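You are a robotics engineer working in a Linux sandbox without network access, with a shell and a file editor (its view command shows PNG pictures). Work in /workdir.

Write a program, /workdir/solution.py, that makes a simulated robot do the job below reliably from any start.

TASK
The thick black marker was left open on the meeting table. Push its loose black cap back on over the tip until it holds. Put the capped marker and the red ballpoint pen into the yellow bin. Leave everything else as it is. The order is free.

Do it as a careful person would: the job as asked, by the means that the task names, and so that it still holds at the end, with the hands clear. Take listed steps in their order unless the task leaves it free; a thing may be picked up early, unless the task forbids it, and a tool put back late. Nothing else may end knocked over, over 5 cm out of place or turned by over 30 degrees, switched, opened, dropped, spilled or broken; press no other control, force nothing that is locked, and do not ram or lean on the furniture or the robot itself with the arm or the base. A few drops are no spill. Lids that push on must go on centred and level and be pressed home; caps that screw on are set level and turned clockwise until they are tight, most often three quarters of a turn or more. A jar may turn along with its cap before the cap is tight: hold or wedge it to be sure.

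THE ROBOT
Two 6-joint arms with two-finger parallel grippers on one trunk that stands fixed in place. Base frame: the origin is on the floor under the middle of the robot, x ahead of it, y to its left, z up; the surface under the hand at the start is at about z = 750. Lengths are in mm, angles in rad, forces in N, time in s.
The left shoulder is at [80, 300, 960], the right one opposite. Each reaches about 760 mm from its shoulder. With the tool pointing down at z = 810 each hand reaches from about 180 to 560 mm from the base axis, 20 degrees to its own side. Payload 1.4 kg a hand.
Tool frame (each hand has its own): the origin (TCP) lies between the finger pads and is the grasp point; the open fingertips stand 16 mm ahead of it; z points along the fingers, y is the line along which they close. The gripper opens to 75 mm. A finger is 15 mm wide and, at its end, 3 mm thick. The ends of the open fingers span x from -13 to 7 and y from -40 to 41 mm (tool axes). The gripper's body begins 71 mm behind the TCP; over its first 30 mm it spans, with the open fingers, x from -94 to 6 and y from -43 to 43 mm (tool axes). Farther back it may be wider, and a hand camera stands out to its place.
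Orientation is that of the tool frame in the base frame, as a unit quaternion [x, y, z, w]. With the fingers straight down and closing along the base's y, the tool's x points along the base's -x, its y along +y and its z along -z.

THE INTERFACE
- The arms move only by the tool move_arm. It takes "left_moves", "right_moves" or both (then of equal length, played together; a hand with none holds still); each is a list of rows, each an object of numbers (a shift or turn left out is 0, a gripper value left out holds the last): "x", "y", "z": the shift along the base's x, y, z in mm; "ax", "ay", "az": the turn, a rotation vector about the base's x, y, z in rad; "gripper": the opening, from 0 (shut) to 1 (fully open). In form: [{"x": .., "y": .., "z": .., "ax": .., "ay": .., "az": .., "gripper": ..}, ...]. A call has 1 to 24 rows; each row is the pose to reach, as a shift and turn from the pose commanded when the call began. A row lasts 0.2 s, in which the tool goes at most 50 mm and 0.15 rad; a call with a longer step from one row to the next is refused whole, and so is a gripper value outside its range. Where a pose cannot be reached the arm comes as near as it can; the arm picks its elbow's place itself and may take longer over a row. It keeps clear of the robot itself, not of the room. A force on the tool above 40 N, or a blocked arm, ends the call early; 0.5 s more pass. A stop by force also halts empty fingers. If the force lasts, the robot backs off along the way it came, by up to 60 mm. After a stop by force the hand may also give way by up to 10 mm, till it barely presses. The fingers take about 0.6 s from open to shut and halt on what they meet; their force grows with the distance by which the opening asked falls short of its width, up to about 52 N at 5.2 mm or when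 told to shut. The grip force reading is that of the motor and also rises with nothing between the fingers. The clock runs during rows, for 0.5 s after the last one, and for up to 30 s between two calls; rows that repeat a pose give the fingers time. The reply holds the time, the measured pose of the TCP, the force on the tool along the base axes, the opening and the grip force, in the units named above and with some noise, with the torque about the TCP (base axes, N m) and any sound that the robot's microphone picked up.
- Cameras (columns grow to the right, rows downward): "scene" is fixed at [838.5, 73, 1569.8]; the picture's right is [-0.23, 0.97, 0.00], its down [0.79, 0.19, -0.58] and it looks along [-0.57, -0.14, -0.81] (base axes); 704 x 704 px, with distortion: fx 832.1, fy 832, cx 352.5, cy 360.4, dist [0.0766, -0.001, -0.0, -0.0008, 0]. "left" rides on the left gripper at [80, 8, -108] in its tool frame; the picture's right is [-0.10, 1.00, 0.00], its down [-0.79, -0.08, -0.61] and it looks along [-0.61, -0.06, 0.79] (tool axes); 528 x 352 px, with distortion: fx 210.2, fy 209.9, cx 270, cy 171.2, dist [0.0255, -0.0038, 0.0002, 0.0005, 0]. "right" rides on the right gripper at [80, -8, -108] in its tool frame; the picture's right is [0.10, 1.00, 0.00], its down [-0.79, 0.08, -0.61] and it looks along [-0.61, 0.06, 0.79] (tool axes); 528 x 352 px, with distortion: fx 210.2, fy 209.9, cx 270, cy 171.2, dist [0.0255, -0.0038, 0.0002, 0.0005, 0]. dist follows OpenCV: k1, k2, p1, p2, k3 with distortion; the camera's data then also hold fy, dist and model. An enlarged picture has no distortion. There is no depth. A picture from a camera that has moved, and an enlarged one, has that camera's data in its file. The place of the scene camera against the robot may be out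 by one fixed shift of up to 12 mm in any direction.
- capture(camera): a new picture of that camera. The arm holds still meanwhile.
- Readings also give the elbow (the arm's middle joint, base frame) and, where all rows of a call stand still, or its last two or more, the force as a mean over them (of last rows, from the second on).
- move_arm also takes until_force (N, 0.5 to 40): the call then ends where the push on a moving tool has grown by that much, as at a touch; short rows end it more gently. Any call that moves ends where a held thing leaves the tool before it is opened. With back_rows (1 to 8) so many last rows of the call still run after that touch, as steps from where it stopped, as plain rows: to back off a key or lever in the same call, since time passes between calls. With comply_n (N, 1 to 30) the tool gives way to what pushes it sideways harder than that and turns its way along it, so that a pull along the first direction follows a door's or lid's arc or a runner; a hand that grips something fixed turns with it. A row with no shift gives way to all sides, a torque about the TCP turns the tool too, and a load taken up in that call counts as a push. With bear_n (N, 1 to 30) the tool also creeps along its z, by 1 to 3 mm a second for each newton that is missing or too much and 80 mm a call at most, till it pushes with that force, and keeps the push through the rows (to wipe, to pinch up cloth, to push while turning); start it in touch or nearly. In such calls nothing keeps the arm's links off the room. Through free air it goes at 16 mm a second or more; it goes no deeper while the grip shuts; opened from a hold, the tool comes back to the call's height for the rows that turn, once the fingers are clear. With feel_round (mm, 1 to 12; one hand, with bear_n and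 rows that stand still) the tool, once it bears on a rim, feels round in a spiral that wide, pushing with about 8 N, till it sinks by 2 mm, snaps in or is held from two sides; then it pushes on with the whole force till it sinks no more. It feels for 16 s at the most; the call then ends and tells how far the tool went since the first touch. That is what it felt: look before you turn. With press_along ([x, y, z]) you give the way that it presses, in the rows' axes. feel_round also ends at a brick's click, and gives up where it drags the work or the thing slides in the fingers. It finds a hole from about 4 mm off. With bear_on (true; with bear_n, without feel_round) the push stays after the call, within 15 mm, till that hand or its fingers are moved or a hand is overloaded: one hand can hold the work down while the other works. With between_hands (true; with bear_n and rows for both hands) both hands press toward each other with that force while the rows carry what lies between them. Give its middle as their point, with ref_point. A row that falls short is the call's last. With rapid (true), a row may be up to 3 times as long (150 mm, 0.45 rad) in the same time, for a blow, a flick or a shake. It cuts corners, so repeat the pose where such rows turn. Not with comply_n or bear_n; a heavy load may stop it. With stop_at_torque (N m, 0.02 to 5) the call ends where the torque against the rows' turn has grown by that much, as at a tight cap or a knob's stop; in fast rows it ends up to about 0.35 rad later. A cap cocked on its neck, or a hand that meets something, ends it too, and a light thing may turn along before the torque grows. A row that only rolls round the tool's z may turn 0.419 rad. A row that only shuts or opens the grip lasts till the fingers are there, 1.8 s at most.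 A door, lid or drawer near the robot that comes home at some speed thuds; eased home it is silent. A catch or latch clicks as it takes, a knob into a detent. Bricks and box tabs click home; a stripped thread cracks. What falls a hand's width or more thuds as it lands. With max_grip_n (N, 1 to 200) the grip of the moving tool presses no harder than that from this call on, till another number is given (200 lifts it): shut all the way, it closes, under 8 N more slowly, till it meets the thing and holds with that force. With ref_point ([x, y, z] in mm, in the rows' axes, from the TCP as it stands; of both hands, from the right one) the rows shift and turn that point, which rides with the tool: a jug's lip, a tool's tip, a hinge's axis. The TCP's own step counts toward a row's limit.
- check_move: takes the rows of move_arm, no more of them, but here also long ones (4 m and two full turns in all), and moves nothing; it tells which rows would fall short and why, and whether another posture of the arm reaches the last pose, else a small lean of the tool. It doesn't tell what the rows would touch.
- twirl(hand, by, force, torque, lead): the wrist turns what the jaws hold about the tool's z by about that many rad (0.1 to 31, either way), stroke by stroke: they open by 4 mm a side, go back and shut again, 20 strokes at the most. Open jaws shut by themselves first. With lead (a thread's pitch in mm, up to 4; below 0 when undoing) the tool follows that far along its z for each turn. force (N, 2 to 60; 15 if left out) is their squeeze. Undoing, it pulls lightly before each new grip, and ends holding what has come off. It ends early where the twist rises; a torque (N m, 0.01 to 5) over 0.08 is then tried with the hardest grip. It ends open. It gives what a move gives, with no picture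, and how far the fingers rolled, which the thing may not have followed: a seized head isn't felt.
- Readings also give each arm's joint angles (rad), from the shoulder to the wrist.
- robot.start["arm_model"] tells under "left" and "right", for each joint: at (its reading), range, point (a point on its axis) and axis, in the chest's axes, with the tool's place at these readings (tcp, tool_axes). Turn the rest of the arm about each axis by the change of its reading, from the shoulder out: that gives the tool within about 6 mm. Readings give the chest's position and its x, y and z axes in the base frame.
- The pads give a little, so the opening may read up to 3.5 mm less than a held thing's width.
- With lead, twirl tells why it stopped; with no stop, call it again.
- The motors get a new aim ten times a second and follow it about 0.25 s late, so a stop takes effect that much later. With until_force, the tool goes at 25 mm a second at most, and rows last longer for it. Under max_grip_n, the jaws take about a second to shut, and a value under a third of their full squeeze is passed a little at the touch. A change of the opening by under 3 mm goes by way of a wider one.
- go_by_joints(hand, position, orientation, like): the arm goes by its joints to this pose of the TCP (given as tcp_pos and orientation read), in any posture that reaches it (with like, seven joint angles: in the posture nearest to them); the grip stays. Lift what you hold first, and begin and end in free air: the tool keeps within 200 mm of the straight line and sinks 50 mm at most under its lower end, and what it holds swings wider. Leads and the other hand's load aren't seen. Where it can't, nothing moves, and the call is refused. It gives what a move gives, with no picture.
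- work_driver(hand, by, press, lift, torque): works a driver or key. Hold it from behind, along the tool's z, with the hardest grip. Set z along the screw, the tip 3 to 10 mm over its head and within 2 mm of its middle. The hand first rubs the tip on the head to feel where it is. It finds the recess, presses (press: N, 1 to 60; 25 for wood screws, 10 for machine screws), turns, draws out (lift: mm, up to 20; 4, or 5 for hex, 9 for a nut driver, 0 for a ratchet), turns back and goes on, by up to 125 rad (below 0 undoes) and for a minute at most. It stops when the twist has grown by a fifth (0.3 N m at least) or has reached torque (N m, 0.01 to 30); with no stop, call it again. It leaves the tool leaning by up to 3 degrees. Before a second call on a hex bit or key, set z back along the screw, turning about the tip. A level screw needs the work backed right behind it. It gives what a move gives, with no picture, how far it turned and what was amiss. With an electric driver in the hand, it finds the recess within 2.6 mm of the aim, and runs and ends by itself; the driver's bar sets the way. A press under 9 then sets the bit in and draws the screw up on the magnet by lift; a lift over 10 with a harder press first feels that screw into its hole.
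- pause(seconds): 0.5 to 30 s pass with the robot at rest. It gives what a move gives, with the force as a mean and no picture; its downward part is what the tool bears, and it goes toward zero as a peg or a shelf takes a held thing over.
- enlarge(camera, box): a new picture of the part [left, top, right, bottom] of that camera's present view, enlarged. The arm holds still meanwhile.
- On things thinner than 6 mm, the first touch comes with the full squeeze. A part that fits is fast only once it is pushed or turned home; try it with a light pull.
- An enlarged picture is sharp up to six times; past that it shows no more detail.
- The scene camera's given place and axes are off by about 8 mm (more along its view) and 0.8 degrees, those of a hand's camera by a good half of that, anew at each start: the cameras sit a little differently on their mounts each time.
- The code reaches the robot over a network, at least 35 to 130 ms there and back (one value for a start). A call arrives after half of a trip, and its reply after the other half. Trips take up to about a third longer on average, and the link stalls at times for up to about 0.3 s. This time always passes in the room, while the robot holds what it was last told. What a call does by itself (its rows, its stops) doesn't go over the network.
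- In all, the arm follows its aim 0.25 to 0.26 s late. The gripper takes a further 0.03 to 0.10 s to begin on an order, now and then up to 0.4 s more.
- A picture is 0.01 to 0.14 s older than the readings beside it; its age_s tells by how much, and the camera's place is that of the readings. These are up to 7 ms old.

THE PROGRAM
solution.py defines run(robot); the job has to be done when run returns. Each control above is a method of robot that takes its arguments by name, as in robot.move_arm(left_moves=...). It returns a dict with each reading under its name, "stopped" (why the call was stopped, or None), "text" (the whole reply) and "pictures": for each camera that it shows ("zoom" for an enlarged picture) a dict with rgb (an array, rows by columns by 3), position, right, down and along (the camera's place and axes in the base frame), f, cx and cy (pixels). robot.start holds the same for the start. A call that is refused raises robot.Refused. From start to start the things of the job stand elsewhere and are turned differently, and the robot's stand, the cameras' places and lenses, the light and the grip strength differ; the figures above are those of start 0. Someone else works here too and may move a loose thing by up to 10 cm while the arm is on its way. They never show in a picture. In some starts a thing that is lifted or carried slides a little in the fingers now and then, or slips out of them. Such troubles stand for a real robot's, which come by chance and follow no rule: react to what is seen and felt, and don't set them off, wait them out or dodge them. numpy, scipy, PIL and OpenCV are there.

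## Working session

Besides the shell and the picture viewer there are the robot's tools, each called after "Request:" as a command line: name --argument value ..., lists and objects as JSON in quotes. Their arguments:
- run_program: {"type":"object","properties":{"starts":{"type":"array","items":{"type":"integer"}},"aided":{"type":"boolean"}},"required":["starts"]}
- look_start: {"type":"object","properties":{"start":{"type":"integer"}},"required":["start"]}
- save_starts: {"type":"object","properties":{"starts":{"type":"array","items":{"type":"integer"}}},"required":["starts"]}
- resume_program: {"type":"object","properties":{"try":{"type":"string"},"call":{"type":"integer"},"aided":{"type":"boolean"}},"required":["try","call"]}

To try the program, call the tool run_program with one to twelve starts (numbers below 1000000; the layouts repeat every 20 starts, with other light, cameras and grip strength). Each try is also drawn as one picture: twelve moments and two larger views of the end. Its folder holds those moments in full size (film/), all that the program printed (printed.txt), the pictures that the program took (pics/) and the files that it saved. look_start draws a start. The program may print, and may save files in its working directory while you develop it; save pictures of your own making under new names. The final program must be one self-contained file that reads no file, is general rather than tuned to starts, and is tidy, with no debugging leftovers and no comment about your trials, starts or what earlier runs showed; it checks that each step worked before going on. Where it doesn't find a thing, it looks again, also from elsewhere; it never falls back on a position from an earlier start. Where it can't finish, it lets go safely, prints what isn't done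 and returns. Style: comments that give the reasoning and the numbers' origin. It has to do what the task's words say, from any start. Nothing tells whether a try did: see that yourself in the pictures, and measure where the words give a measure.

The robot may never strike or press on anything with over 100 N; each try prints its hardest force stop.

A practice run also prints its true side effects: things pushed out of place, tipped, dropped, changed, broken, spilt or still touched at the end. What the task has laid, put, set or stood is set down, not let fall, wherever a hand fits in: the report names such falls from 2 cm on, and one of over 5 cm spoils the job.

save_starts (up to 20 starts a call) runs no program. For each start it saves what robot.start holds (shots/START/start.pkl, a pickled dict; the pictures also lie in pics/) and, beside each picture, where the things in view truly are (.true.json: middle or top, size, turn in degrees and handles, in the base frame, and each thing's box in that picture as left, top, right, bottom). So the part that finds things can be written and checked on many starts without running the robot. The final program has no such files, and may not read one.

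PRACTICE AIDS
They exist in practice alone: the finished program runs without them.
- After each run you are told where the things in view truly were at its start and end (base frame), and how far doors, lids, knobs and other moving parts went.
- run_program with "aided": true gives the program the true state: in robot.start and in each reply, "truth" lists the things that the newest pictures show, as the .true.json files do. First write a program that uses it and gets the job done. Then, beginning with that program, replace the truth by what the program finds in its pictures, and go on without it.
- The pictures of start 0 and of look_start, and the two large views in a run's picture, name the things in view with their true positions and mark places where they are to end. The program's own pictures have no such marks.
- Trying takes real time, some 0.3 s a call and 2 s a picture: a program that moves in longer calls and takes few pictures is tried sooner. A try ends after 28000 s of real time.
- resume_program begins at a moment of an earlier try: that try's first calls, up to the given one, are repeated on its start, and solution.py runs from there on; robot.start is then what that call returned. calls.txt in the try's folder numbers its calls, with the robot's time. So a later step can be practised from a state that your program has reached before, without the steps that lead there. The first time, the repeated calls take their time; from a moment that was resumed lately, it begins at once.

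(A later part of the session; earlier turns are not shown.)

```bash
cd /workdir && cat src/80_job.py dev/hooks.py dev/build.sh dev/dv.py dev/sheet.py dev/t10.py dev/t11.py
```

```text
# ---------------------------------------------------------------- the job

SURE = 0.8  # score of a thing's outline from close by; what only looks like it stays under this
# Places to look at when the scene camera does not show a thing; each look covers about 250 mm.
SEARCH = [np.array([x, y, TABLE]) for x, y in ((350, 0), (350, 200), (350, -200), (260, 100), (260, -100),
                                               (520, 220), (520, -260), (320, 400), (320, -400), (560, 0))]


def ends_of(item):
    return item.pose(np.outer(item.shape.ends, X))


class Job(Rig):
    def __init__(self, robot):
        super().__init__(robot)
        self.pen, self.marker, self.cap = Item("pen", PEN), Item("marker", MARKER), Item("cap", CAP)
        self.bin_is_known = False
        self.bin_in_scene = None
        self.clutter = None
        self.put_in = []  # what has been seen lying in the bin
        self.failed_meetings = []

    def holder_of(self, item):
        return next((hand for hand in self.hands if hand.item is item), None)

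    def go(self, hand, goal, gap=None):
        self.park(self.other(hand))
        self.travel(hand, goal, gap)

    def overlook(self, place, distance=110):
        hand, pose = outlook(self, [hand for hand in self.hands if not hand.item] or self.hands, place, distance)
        self.go(hand, pose, None if hand.item else OPEN)
        return hand

    # ---- the bin

    def find_bin(self):
        """The scene camera places the bin to about 40 mm only; a hand's camera then looks from close by."""
        for hand in self.hands:
            self.park(hand)
        scene = self.look_at_table()
        rough = spot_bin(scene)
        from_scene = rough is not None and rough.score > 0.6
        if not from_scene:
            self.bin = None
            for place in SEARCH:
                rough = spot_bin(self.look_at_table(self.overlook(place + 150 * X, 260)))
                if rough and rough.score > 0.6 and rough.seen > 0.5:
                    break
            else:
                raise Setback("the bin is not to be seen")
        self.bin = rough.pose
        view = self.look_at_table(self.overlook(self.bin.p + 60 * Z, 190))
        close = fit_on_table(view, BIN, self.bin, 45, 0.1, 9.0)
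        close = close and fit_on_table(view, BIN, close.pose, 9, 0.04, 3.0)
        if not close or close.score < 0.6:
            raise Setback("the bin is not where the scene camera showed it")
        self.bin, self.bin_is_known = close.pose, True
        if from_scene:  # so that the scene camera's hints agree with the hands from now on
            self.scene = self.scene.shifted(close.pose.p - rough.pose.p)
            scene.position = scene.pivot = self.scene.p
            self.bin_in_scene = rough.seeming.shifted(close.pose.p - rough.pose.p)
        if self.clutter is None:
            self.clutter = spot_clutter(scene)

    def check_bin(self):
        """Someone may have moved the bin since it was measured."""
        if self.bin_in_scene is None:
            return
        found = fit_on_table(self.look_at_table(), BIN, self.bin_in_scene, 12, 0.04, 4.0)
        if found and found.seen > 0.25 and (found.score < 0.5 or found.seeming.off(self.bin_in_scene)[0] > 12):
            self.bin_is_known = False
            raise Setback("the bin has been moved")

    # ---- finding things

    def table_view(self, hand, item, place, at=None, margin=0.0):
        """A picture in which to look for the item near place: without the bin and the other things."""
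        view = self.look_at_table(hand, at, margin)
        if place is None or not in_bin(place, self.bin):
            view.hide([self.bin(part) for part in BIN.parts], 3)
        if item is self.cap and self.marker.pose and not self.holder_of(self.marker):
            view.hide([self.marker.pose(part) for part in MARKER.parts + MARKER.blank], 6)
        return view

    def scene_hints(self, item):
        return [found.pose.p for found in spot(self.table_view(None, item, None), item.shape)[:3] if found.score > 0.6]

    def find(self, item):
        """Look for a thing from above: where it was last, where the scene camera sees its like, then all over."""
        def places():
            if item.pose:
                yield item.pose.p * [1, 1, 0] + TABLE * Z
            for hand in self.hands:
                self.park(hand)
            yield from self.scene_hints(item)
            yield from SEARCH
            yield self.bin.p

        visited = []
        for place in places():
            leads = [place]
            while leads:
                place = leads.pop(0)
                if any(np.linalg.norm(place - before) < 40 for before in visited):
                    continue
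                visited.append(place)
                hand = self.overlook(place)
                for found in spot(self.table_view(hand, item, place), item.shape)[:3]:
                    if found.score < 0.6:
                        break
                    if np.linalg.norm(found.pose.p - place) > 70:
                        leads.append(found.pose.p)
                    elif self.confirm(hand, item, found.pose):
                        return
        item.pose = None
        raise Setback(f"the {item.name} is not to be found")

    def confirm(self, hand, item, guess):
        """An enlarged picture tells whether it is the thing, and which way round it lies."""
        view = self.table_view(hand, item, guess.p, guess(np.outer(item.shape.ends, X)), 30)
        guesses = [found.pose for found in spot(view, item.shape, (guess.p, 40))[:3]] + [guess]
        guesses += [pose * Pose(sum(item.shape.ends) * X, turn(np.pi * Z)) for pose in guesses if not is_standing(pose)]
        fits = [fit_on_table(view, item.shape, pose, 3, 0 if is_standing(pose) else 0.04, 1.5, 1) for pose in guesses]
        best = max((found for found in fits if found and found.seen > 0.6), key=lambda found: found.score, default=None)
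        if best is None or best.score < SURE:
            return False
        item.pose = best.pose
        return True

    def track(self, hand, item, slack):
        """Look again at a thing that the hand is coming down on."""
        view = self.table_view(hand, item, item.pose.p, ends_of(item), slack + 14)
        swing = 0 if is_standing(item.pose) else slack / 150
        found = fit_on_table(view, item.shape, item.pose, slack, swing, 1.0 + slack / 12)
        if found is None or found.score < SURE - 0.1 or found.seen < 0.25:
            raise Setback(f"the {item.name} is no longer where it was")
        item.pose = found.pose
        return found.seeming

    # ---- taking up and setting down

    def pick(self, item, option):
        hand, standing, inside = option.hand, is_standing(item.pose), in_bin(item.pose.p, self.bin)

        def goal(share=0.0):
            tool = item.pose * option.grasp.inverse()
            return tool.shifted(share * way_out(tool, inside))

        self.go(hand, goal(1.0), 2 * item.shape.radius + SPREAD)
        self.check_bin()
        self.track(hand, item, 20)
        if option_room(self, item, option, item.pose, inside)[0] < ENOUGH - 4:
            raise Setback(f"the hand has no room at the {item.name}")
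        # A last look from just over the thing: 22 mm is the height of the marker, or of the cap's held half.
        self.settle(hand, goal(24 / way_out(hand.pose, inside)[2]), within=3.0)
        seeming = self.track(hand, item, 8)
        if standing:
            self.settle(hand, goal(0.2), within=2.0, step=8.0)
            self.settle(hand, goal(), within=2.0, step=8.0)
            seeming = self.track(hand, item, 6)
            self.settle(hand, goal(), within=2.0, step=8.0)
        else:
            self.touch_down(hand, goal())
        grasp = hand.pose.inverse() * seeming
        self.grip(hand, 0.0)
        # The pads give, so the opening reads up to 3.5 mm less than the width; a clip adds 3 mm.
        if not -3.5 < hand.gap - 2 * item.shape.radius < 4:
            raise Setback(f"the fingers did not close on the {item.name}")
        # Closing centres the thing between the pads.
        pad = PAD - across(PAD - grasp.p, grasp.axis)
        hand.item = item
        hand.grasp = grasp.turned(turn_onto(grasp.axis, unit(grasp.axis * [1, 0, 1])), pad).shifted(-pad[1] * Y)
        self.clutter = self.clutter[cdist(self.clutter, item.pose(thing_balls(item.shape)[:, :3])).min(1) > 35]
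        self.send(hand, [hand.pose.shifted(way_out(hand.pose, inside))], 12.0)
        self.check_grasp(hand)

    def let_go(self, hand, inside):
        item, hand.item = hand.item, None
        pose = hand.held
        heading = heading_of(pose.R[:, 1] if is_standing(pose) else pose.axis)
        item.pose = resting(item.shape, *pose.p[:2], heading, is_standing(pose))
        self.grip(hand, hand.gap + LET_GO)
        out = hand.pose.shifted(way_out(hand.pose, inside))
        self.send(hand, [hand.pose.toward(out, share) for share in (0.08, 0.2, 0.4, 1)])

    def lay_down(self, hand, options=()):
        """Set what a hand holds on the table, so that one of the options can take it up again."""
        lying = [each.pose(thing_balls(each.shape)[:, :3]) for each in (self.pen, self.marker, self.cap)
                 if each.pose and not self.holder_of(each) and not (each is self.cap and self.marker.shape is CAPPED)]
        pose = place_on_table(self, hand, np.vstack([self.clutter] + lying), options)
        goal = pose * hand.grasp.inverse()
        self.go(hand, goal.shifted(way_out(goal, False)))
        self.touch_down(hand, goal)
        self.let_go(hand, False)

    def fetch(self, item, wanted):
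        """Take a thing up in one of the wanted grasps; if none suits how it lies, first lay it otherwise."""
        self.find(item)
        options = wanted()
        if best_option(self, item, options) is None:
            free = [hand for hand in self.hands if not hand.item]
            first = best_option(self, item, any_options(item, free)) or best_option(self, item, any_options(item, self.hands))
            if first is None:
                raise Setback(f"no hand can get at the {item.name}")
            if first.hand.item:
                self.lay_down(first.hand)
            self.pick(item, first)
            self.lay_down(first.hand, options)
            self.find(item)
            options = wanted()
        option = best_option(self, item, options)
        if option is None:
            raise Setback(f"the {item.name} cannot be taken as it is needed")
        if option.hand.item:
            self.lay_down(option.hand)
        self.pick(item, option)

    # ---- the steps of the job

    def put_away(self, item):
        hand = self.holder_of(item)
        if hand and place_in_bin(self, hand, item, hand.grasp, self.put_in)[1] < ENOUGH + 6:
            options = binning_options(self, item, self.put_in)
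            if max((each.limit for each in options), default=0) > place_in_bin(self, hand, item, hand.grasp, self.put_in)[1] + 4:
                self.lay_down(hand, options)
        if not self.holder_of(item):
            self.fetch(item, lambda: binning_options(self, item, self.put_in))
        hand = self.holder_of(item)
        for _ in range(3):
            pose, room = place_in_bin(self, hand, item, hand.grasp, self.put_in)
            goal, planned = pose * hand.grasp.inverse(), self.bin
            entry = goal.shifted(way_out(goal, True))
            if room < 2:
                self.lay_down(hand, binning_options(self, item, self.put_in))
                raise Setback(f"the {item.name} does not go into the bin as it is held")
            self.go(hand, entry)
            self.check_bin()
            self.check_grasp(hand)
            found = fit_on_table(self.look_at_table(hand), BIN, self.bin, 12, 0.04, 3.0)
            if found and found.score > 0.6 and found.seen > 0.2:
                self.bin = found.pose
            goal = self.bin * planned.inverse() * pose * hand.grasp.inverse()
            if work_room(self, hand, goal, hand.gap + LET_GO, hand.load, True)[0] > min(room - 2, ENOUGH):
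                break
        self.settle(hand, goal.shifted(way_out(goal, True)), within=3.0)
        self.send(hand, [goal.shifted(0.5 * way_out(goal, True))], 20.0)
        self.touch_down(hand, goal)
        self.let_go(hand, True)
        self.put_in.append(item)

    def put_cap_on(self):
        while not (self.holder_of(self.marker) and self.holder_of(self.cap)):
            if not self.holder_of(self.marker):
                taken = self.holder_of(self.cap)
                self.fetch(self.marker, lambda: joining_options(
                    self.marker, self.other(taken) if taken else self.hands[int(self.marker.pose.p[1] < 0)]))
            else:
                capper = self.other(self.holder_of(self.marker))
                self.fetch(self.cap, lambda: joining_options(self.cap, capper))
        holder, capper = self.holder_of(self.marker), self.holder_of(self.cap)
        frame, hold, bring = meeting_pose(self, holder, capper, self.failed_meetings)
        self.failed_meetings.append(frame)
        self.park(capper)
        self.travel(holder, hold)
        self.settle(holder, hold, within=4.0)
        joining = Joining(self, holder, capper)
        self.travel(capper, bring.shifted(60 * frame.axis))
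        self.check_grasp(holder)
        self.check_grasp(capper)
        try:
            self.settle(capper, joining.aim(18), within=2.0)
            joining.line_up()
            if not (joining.push_home() and joining.holds()):
                raise Setback("the cap has not snapped on")
        except Setback:
            joining.withdraw(40 - joining.errors()[0])
            raise
        capper.item = None
        self.marker.shape = CAPPED
        self.grip(capper, 45.0)
        joining.withdraw(50)
        self.park(capper)
        self.check_grasp(holder)

    def recover(self):
        """Bring hands that were at work back into free air."""
        for hand in self.hands:
            if not hand.item and hand.gap < 25:
                self.grip(hand, 30.0)
            inside = self.bin is not None and in_bin(hand.pose.p, self.bin)
            height = TABLE + (150 if inside or not self.bin_is_known else 70) - hand.pose.p[2]
            if height > 20:
                out = way_out(hand.pose, inside)
                self.send(hand, [hand.pose.shifted(out * height / out[2])], 20.0)

    def work(self):
        steps = [("the pen is not in the bin", lambda: self.pen in self.put_in, lambda: self.put_away(self.pen)),
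                 ("the cap is not on the marker", lambda: self.marker.shape is CAPPED, self.put_cap_on),
                 ("the marker is not in the bin", lambda: self.marker in self.put_in, lambda: self.put_away(self.marker))]
        for undone, done, step in steps:
            for _ in range(6):
                if done():
                    break
                try:
                    self.recover()
                    if not self.bin_is_known:
                        self.find_bin()
                    step()
                except Setback as setback:
                    print(f"Trying again: {setback}.")
            if not done():
                print(f"Not done: {undone}.")
        for hand in self.hands:
            self.park(hand)


def run(robot):
    Job(robot).work()


# ================= dev hooks =================
import pickle as _pickle, time as _time, traceback as _tb, functools as _ft
_LOG = []; _STATE = dict(t=0.0, n=0, truth={}, pic=0)
def _pack(r):
    r = dict(r)
    if r.get("pictures"):
        r["pictures"] = {k: {**v, "rgb": None} for k, v in r["pictures"].items()}
    return r
class _Rec:
    def __init__(s, robot):
        s.r = robot; s.start = robot.start; s.Refused = getattr(robot, "Refused", Exception); _LOG.append(("start", {}, _pack(robot.start))); s.see(robot.start)
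    def see(s, o):
        if o.get("truth"): _STATE["truth"] = {t["name"]: t for t in o["truth"]}
        _STATE["t"] = o.get("time", _STATE["t"])
    def __getattr__(s, name):
        def call(**kw):
            o = getattr(s.r, name)(**kw); _LOG.append((name, kw, _pack(o))); _STATE["n"] += 1; s.see(o)
            extra = [l for l in o["text"].splitlines() if l.startswith("heard")]
            if o.get("stopped") or extra: P("   !!", name, o.get("stopped"), extra)
            return o
        return call
def P(*a): print("%3d %6.1f" % (_STATE["n"], _STATE["t"]), *a, flush=True)
def _d(T):
    if T is None: return "None"
    return "%s hd%d el%d" % (T.p.round(1), np.degrees(heading_of(T.axis)), np.degrees(np.arcsin(np.clip(T.axis[2], -1, 1))))
def _tool(T): return "%s hd%d lean%d" % (T.p.round(1), np.degrees(heading_of(T.axis)), np.degrees(np.arccos(-T.R[2, 2])))
def _arg(a):
    if isinstance(a, (Hand, Item)): return a.name
    if isinstance(a, Option): return "%s grasp %s lim %.0f" % (a.hand.name, _d(a.grasp), min(a.limit, 99))
    if isinstance(a, Pose): return _tool(a)
    if isinstance(a, np.ndarray): return str(a.round())
    if isinstance(a, (int, float)): return "%.1f" % a
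    return "."
_TN = dict(pen="ballpoint pen", marker="permanent marker", cap="marker cap")
def _tr(name):
    t = _STATE["truth"].get(_TN.get(name, name))
    return "" if t is None else "TRUE %s yaw %s tilt %s" % (t["centre"], t.get("yaw"), t.get("tilt"))
def _wrap(cls, name, after=None, before=True):
    f = getattr(cls, name)
    @_ft.wraps(f)
    def g(s, *a, **k):
        if before: P(name, *[_arg(x) for x in a])
        r = f(s, *a, **k)
        if after: P("  ->", name, after(s, r, *a))
        return r
    setattr(cls, name, g)
for _n in ("find", "pick", "lay_down", "put_away", "put_cap_on", "overlook", "recover"): _wrap(Job, _n)
_wrap(Job, "find_bin", lambda s, r: _d(s.bin) + " " + _tr("parts bin"))
_wrap(Job, "confirm", lambda s, r, h, it, g: "%s %s %s" % (r, _d(it.pose), _tr(it.name)), False)
_wrap(Job, "track", lambda s, r, h, it, sl: "%s %s" % (_d(it.pose), _tr(it.name)), False)
_wrap(Job, "let_go", lambda s, r, h, i: _tool(h.pose))
_wrap(Rig, "travel", lambda s, r, h, g, *a: "%s %s off %.1f" % (h.name, _tool(h.pose), h.pose.off(g)[0]), False)
_wrap(Rig, "touch_down", lambda s, r, h, g: "%s vs goal %s" % (_tool(h.pose), (h.pose.p - g.p).round(1)), False)
_wrap(Rig, "grip", lambda s, r, h, g: "%s %.1f" % (h.name, h.gap), False)
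_wrap(Rig, "check_grasp", lambda s, r, h: "%s %s grasp %s held %s %s" % (h.name, r, _d(h.grasp), _d(h.held), _tr(h.item.name)), False)
def _je(s, r, *a):
    g, aside, R = s.errors()
    return "%s gap %.1f miss %.1f angle %.1f ahead %.1f offset %s %s" % (r, g, np.linalg.norm(aside), np.degrees(np.linalg.norm(turn_vector(R))), s.ahead, s.offset.p.round(1), np.degrees(turn_vector(s.offset.R)).round(1))
for _n in ("measure", "advance", "rock", "holds"): _wrap(Joining, _n, _je, False)
def _fw(name):
    f = globals()[name]
    def g(view, shape, *a, **k):
        _STATE["depth"] = _STATE.get("depth", 0) + 1
        try: r = f(view, shape, *a, **k)
        finally: _STATE["depth"] -= 1
        if _STATE["depth"] == 0:
            for x in (r[:3] if isinstance(r, list) else [r]):
                P("       ", name, shape.colour, shape.ends, None if x is None else "%.2f/%.2f %s v %s" % (x.score, x.seen, _d(x.pose), np.r_[x.values[:3], np.degrees(x.values[3:])].round(1)))
            if "_SHOW" in globals(): _SHOW(name, view, shape, r, a)
        return r
    globals()[name] = g
for _n in ("fit_on_table", "fit_in_air", "spot"): _fw(_n)
_pib = place_in_bin
def place_in_bin(rig, hand, item, grasp, others, rounds=5):
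    r = _pib(rig, hand, item, grasp, others, rounds)
    if rounds > 3: P("   place_in_bin", hand.name, _d(rig.bin.inverse() * r[0]), "room %.1f" % r[1])
    return r
_run = run
def run(robot):
    t0 = _time.time(); c0 = _time.process_time()
    try: globals().get("_experiment", _run)(_Rec(robot))
    except BaseException: _tb.print_exc(file=__import__("sys").stdout)
    finally:
        P("END real %.0f cpu %.0f" % (_time.time() - t0, _time.process_time() - c0))
        if "_REPLAY" not in globals(): _pickle.dump(_LOG, open("rec.pkl", "wb"))
cd /workdir; cat src/*.py > dev/sol.py
if [ "$1" = dev ]; then cat dev/sol.py dev/hooks.py $2 > solution.py; fi
if [ "$1" = final ]; then cp dev/sol.py solution.py; fi
from sol import *
import pickle,glob,json
def G(im,gm=0.55): return np.ascontiguousarray((255*(np.asarray(im)/255.)**gm).astype(np.uint8))
def draw(im,view,shape,pose,col=(255,0,0),sp=1.5):
    P,n=outline(view,shape,pose,sp); uv=view.project(pose(P))
    for u,ok in zip(uv,view.shows(uv)):
        if abs(u).max()<5000: cv2.circle(im,(int(round(u[0])),int(round(u[1]))),0 if im.shape[1]<600 and view.scale(pose.p)<3 else 1,col if ok else (0,0,255),-1)
def save(ims,cols,w=None,out='/workdir/pics/a.png'):
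    w=w or ims[0].shape[1]; ims=[cv2.resize(i,(w,int(i.shape[0]*w/i.shape[1])),interpolation=cv2.INTER_AREA) for i in ims]; rows=[]
    for k in range(0,len(ims),cols):
        r=ims[k:k+cols]; h=max(i.shape[0] for i in r); R=np.zeros((h,w*cols,3),np.uint8)
        for j,i in enumerate(r): R[:i.shape[0],j*w:(j+1)*w]=i
        rows.append(R)
    cv2.imwrite(out,np.vstack(rows)[...,::-1])
def loadpic(f):
    p=json.load(open(f[:-4]+'.json')); p['rgb']=cv2.imread(f)[...,::-1]; return p
def toolpose(pic,h):
    A=np.array([pic[k] for k in ('right','down','along')]); R=Rotation.from_matrix(A.T@np.array(CAMERA_AXES[h])).as_matrix()
    return Pose(np.array(pic['position'])-R@CAMERA_AT[h],R)
import sys,glob,os
from PIL import Image,ImageDraw
def sheet(files,out,cols=3,w=528,gamma=0.55):
    ims=[Image.open(f).convert('RGB') for f in files]
    ims=[im.resize((w,int(im.height*w/im.width))).point(lambda v:int(255*(v/255)**gamma)) for im in ims]
    rows=[ims[i:i+cols] for i in range(0,len(ims),cols)]
    H=sum(max(i.height for i in r) for r in rows); S=Image.new('RGB',(w*cols,H)); y=0;k=0
    for r in rows:
        for j,im in enumerate(r):
            ImageDraw.Draw(im).text((3,3),os.path.basename(files[k]),fill=(255,255,0)); S.paste(im,(j*w,y)); k+=1
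        y+=max(i.height for i in r)
    S.save(out)
if __name__=='__main__':
    run=glob.glob(f'/workdir/runs/{sys.argv[1]}*')[0]; cols=int(sys.argv[2]); w=int(sys.argv[3])
    fs=sorted(glob.glob(run+'/pics/*.png'))
    if len(sys.argv)>4: fs=[f for n in sys.argv[4:] for f in fs if int(os.path.basename(f)[:3])==int(n)]
    sheet(fs,'/workdir/pics/a.png',cols,w)
from dv import *
import time
class R: pass
def rig(i):
    r=R(); r.start=pickle.load(open(f'../shots/{i}/start.pkl','rb')); g=Rig(r); th={}
    for c in('scene','left','right'):
        for t in json.load(open(f'../shots/{i}/pics/000_{c}.true.json'))['things']:
            if t['centre'][1]<500: th[t['name']]=t
    g.bin=resting(BIN,*th['parts bin']['centre'][:2],rad(th['parts bin']['yaw']))
    return g,th
if __name__=='__main__':
  none=(np.zeros((0,3)),np.zeros(0))
  for i in range(20):
    g,th=rig(i); m=th['permanent marker']['centre']; c=th['marker cap']['centre']; out=[]
    for h in g.hands:
        for lean in (15,20,25):
            Rm=hand_over(rad(-66),rad(lean)); T=Pose(np.array(m)+15*level(rad(-66))+Z*10,Rm)
            out.append('%4d/%4d'%(g.room(h,T,45,low=True,other=none),100*h.arm.solve(T)[1]))
        out.append('|')
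    for h in g.hands:
        for lean in (0,-15,-25):
            hs=rad(np.arange(145,216,5.)); T=Pose(np.array(c)+Z*13,hand_over(hs,rad(lean)+0*hs)); r=g.room(h,T,45,low=True,other=none)
            out.append('%3d@%3d'%(r.max(),np.degrees(hs[r.argmax()])))
        out.append('|')
    print(i,m[:2],' '.join(out))
from t10 import *
def desc(T):
    z=T.R[:,2]; return '%s hd%4d lean%3d'%(T.p.round().astype(int),np.degrees(heading_of(T.R[:,0])),np.degrees(np.arccos(-z[2])))
for i in range(20):
    g,th=rig(i); L,Rr=g.hands; t0=time.time()
    pen=Item('pen',PEN); mk=Item('marker',MARKER); cap=Item('cap',CAP); cd=Item('cd',CAPPED)
    pen.pose=resting(PEN,*th['ballpoint pen']['centre'][:2],rad(19.5)); mk.pose=resting(MARKER,*th['permanent marker']['centre'][:2],rad(-66)); cap.pose=resting(CAP,*th['marker cap']['centre'][:2],0,True)
    ops=binning_options(g,pen,[]); o=best_option(g,pen,ops); print(i,'bin',g.bin.p[:2],int(np.degrees(heading_of(g.bin.axis))),'pen',end=' ')
    if o: 
        P,r=place_in_bin(g,o.hand,pen,o.grasp,[]); print(o.hand.name,desc(pen.pose*o.grasp.inverse()),'%d lim %d'%(option_room(g,pen,o,pen.pose)[0],o.limit),'place',g.bin.inverse()(P.p).round(),desc(P*o.grasp.inverse()),int(r),end=' ')
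    print('%.1fs'%(time.time()-t0))
    o=best_option(g,cap,joining_options(cap,Rr)); print('    cap',desc(cap.pose*o.grasp.inverse()),'%d'%option_room(g,cap,o,cap.pose)[0],end=' ')
    o2=best_option(g,mk,any_options(mk,g.hands)); print('mk',o2.hand.name,desc(mk.pose*o2.grasp.inverse()),end=' ')
    L.item,L.grasp,L.gap,L.pose=mk,o2.grasp,16,mk.pose*o2.grasp.inverse(); P=place_on_table(g,L,np.array([cap.pose.p,th['pencil']['centre']]),joining_options(mk,L)); print('stage',P.p.round(),int(np.degrees(heading_of(P.axis))),end=' ')
    if i in(0,2,7,9,10,16):
        L.item,L.grasp,L.gap=mk,lying_grasp(MARKER,14,0,rad(22)),16; Rr.item,Rr.grasp,Rr.gap=cap,o.grasp,17; t0=time.time()
        F,a,b=meeting_pose(g,L,Rr,[]); print('\n    meet',F.p,F.axis.round(2),desc(a),desc(b),'%.1fs'%(time.time()-t0),L.arm.solve(a)[0].round(1),Rr.arm.solve(b)[0].round(1),end='')
    print()
```

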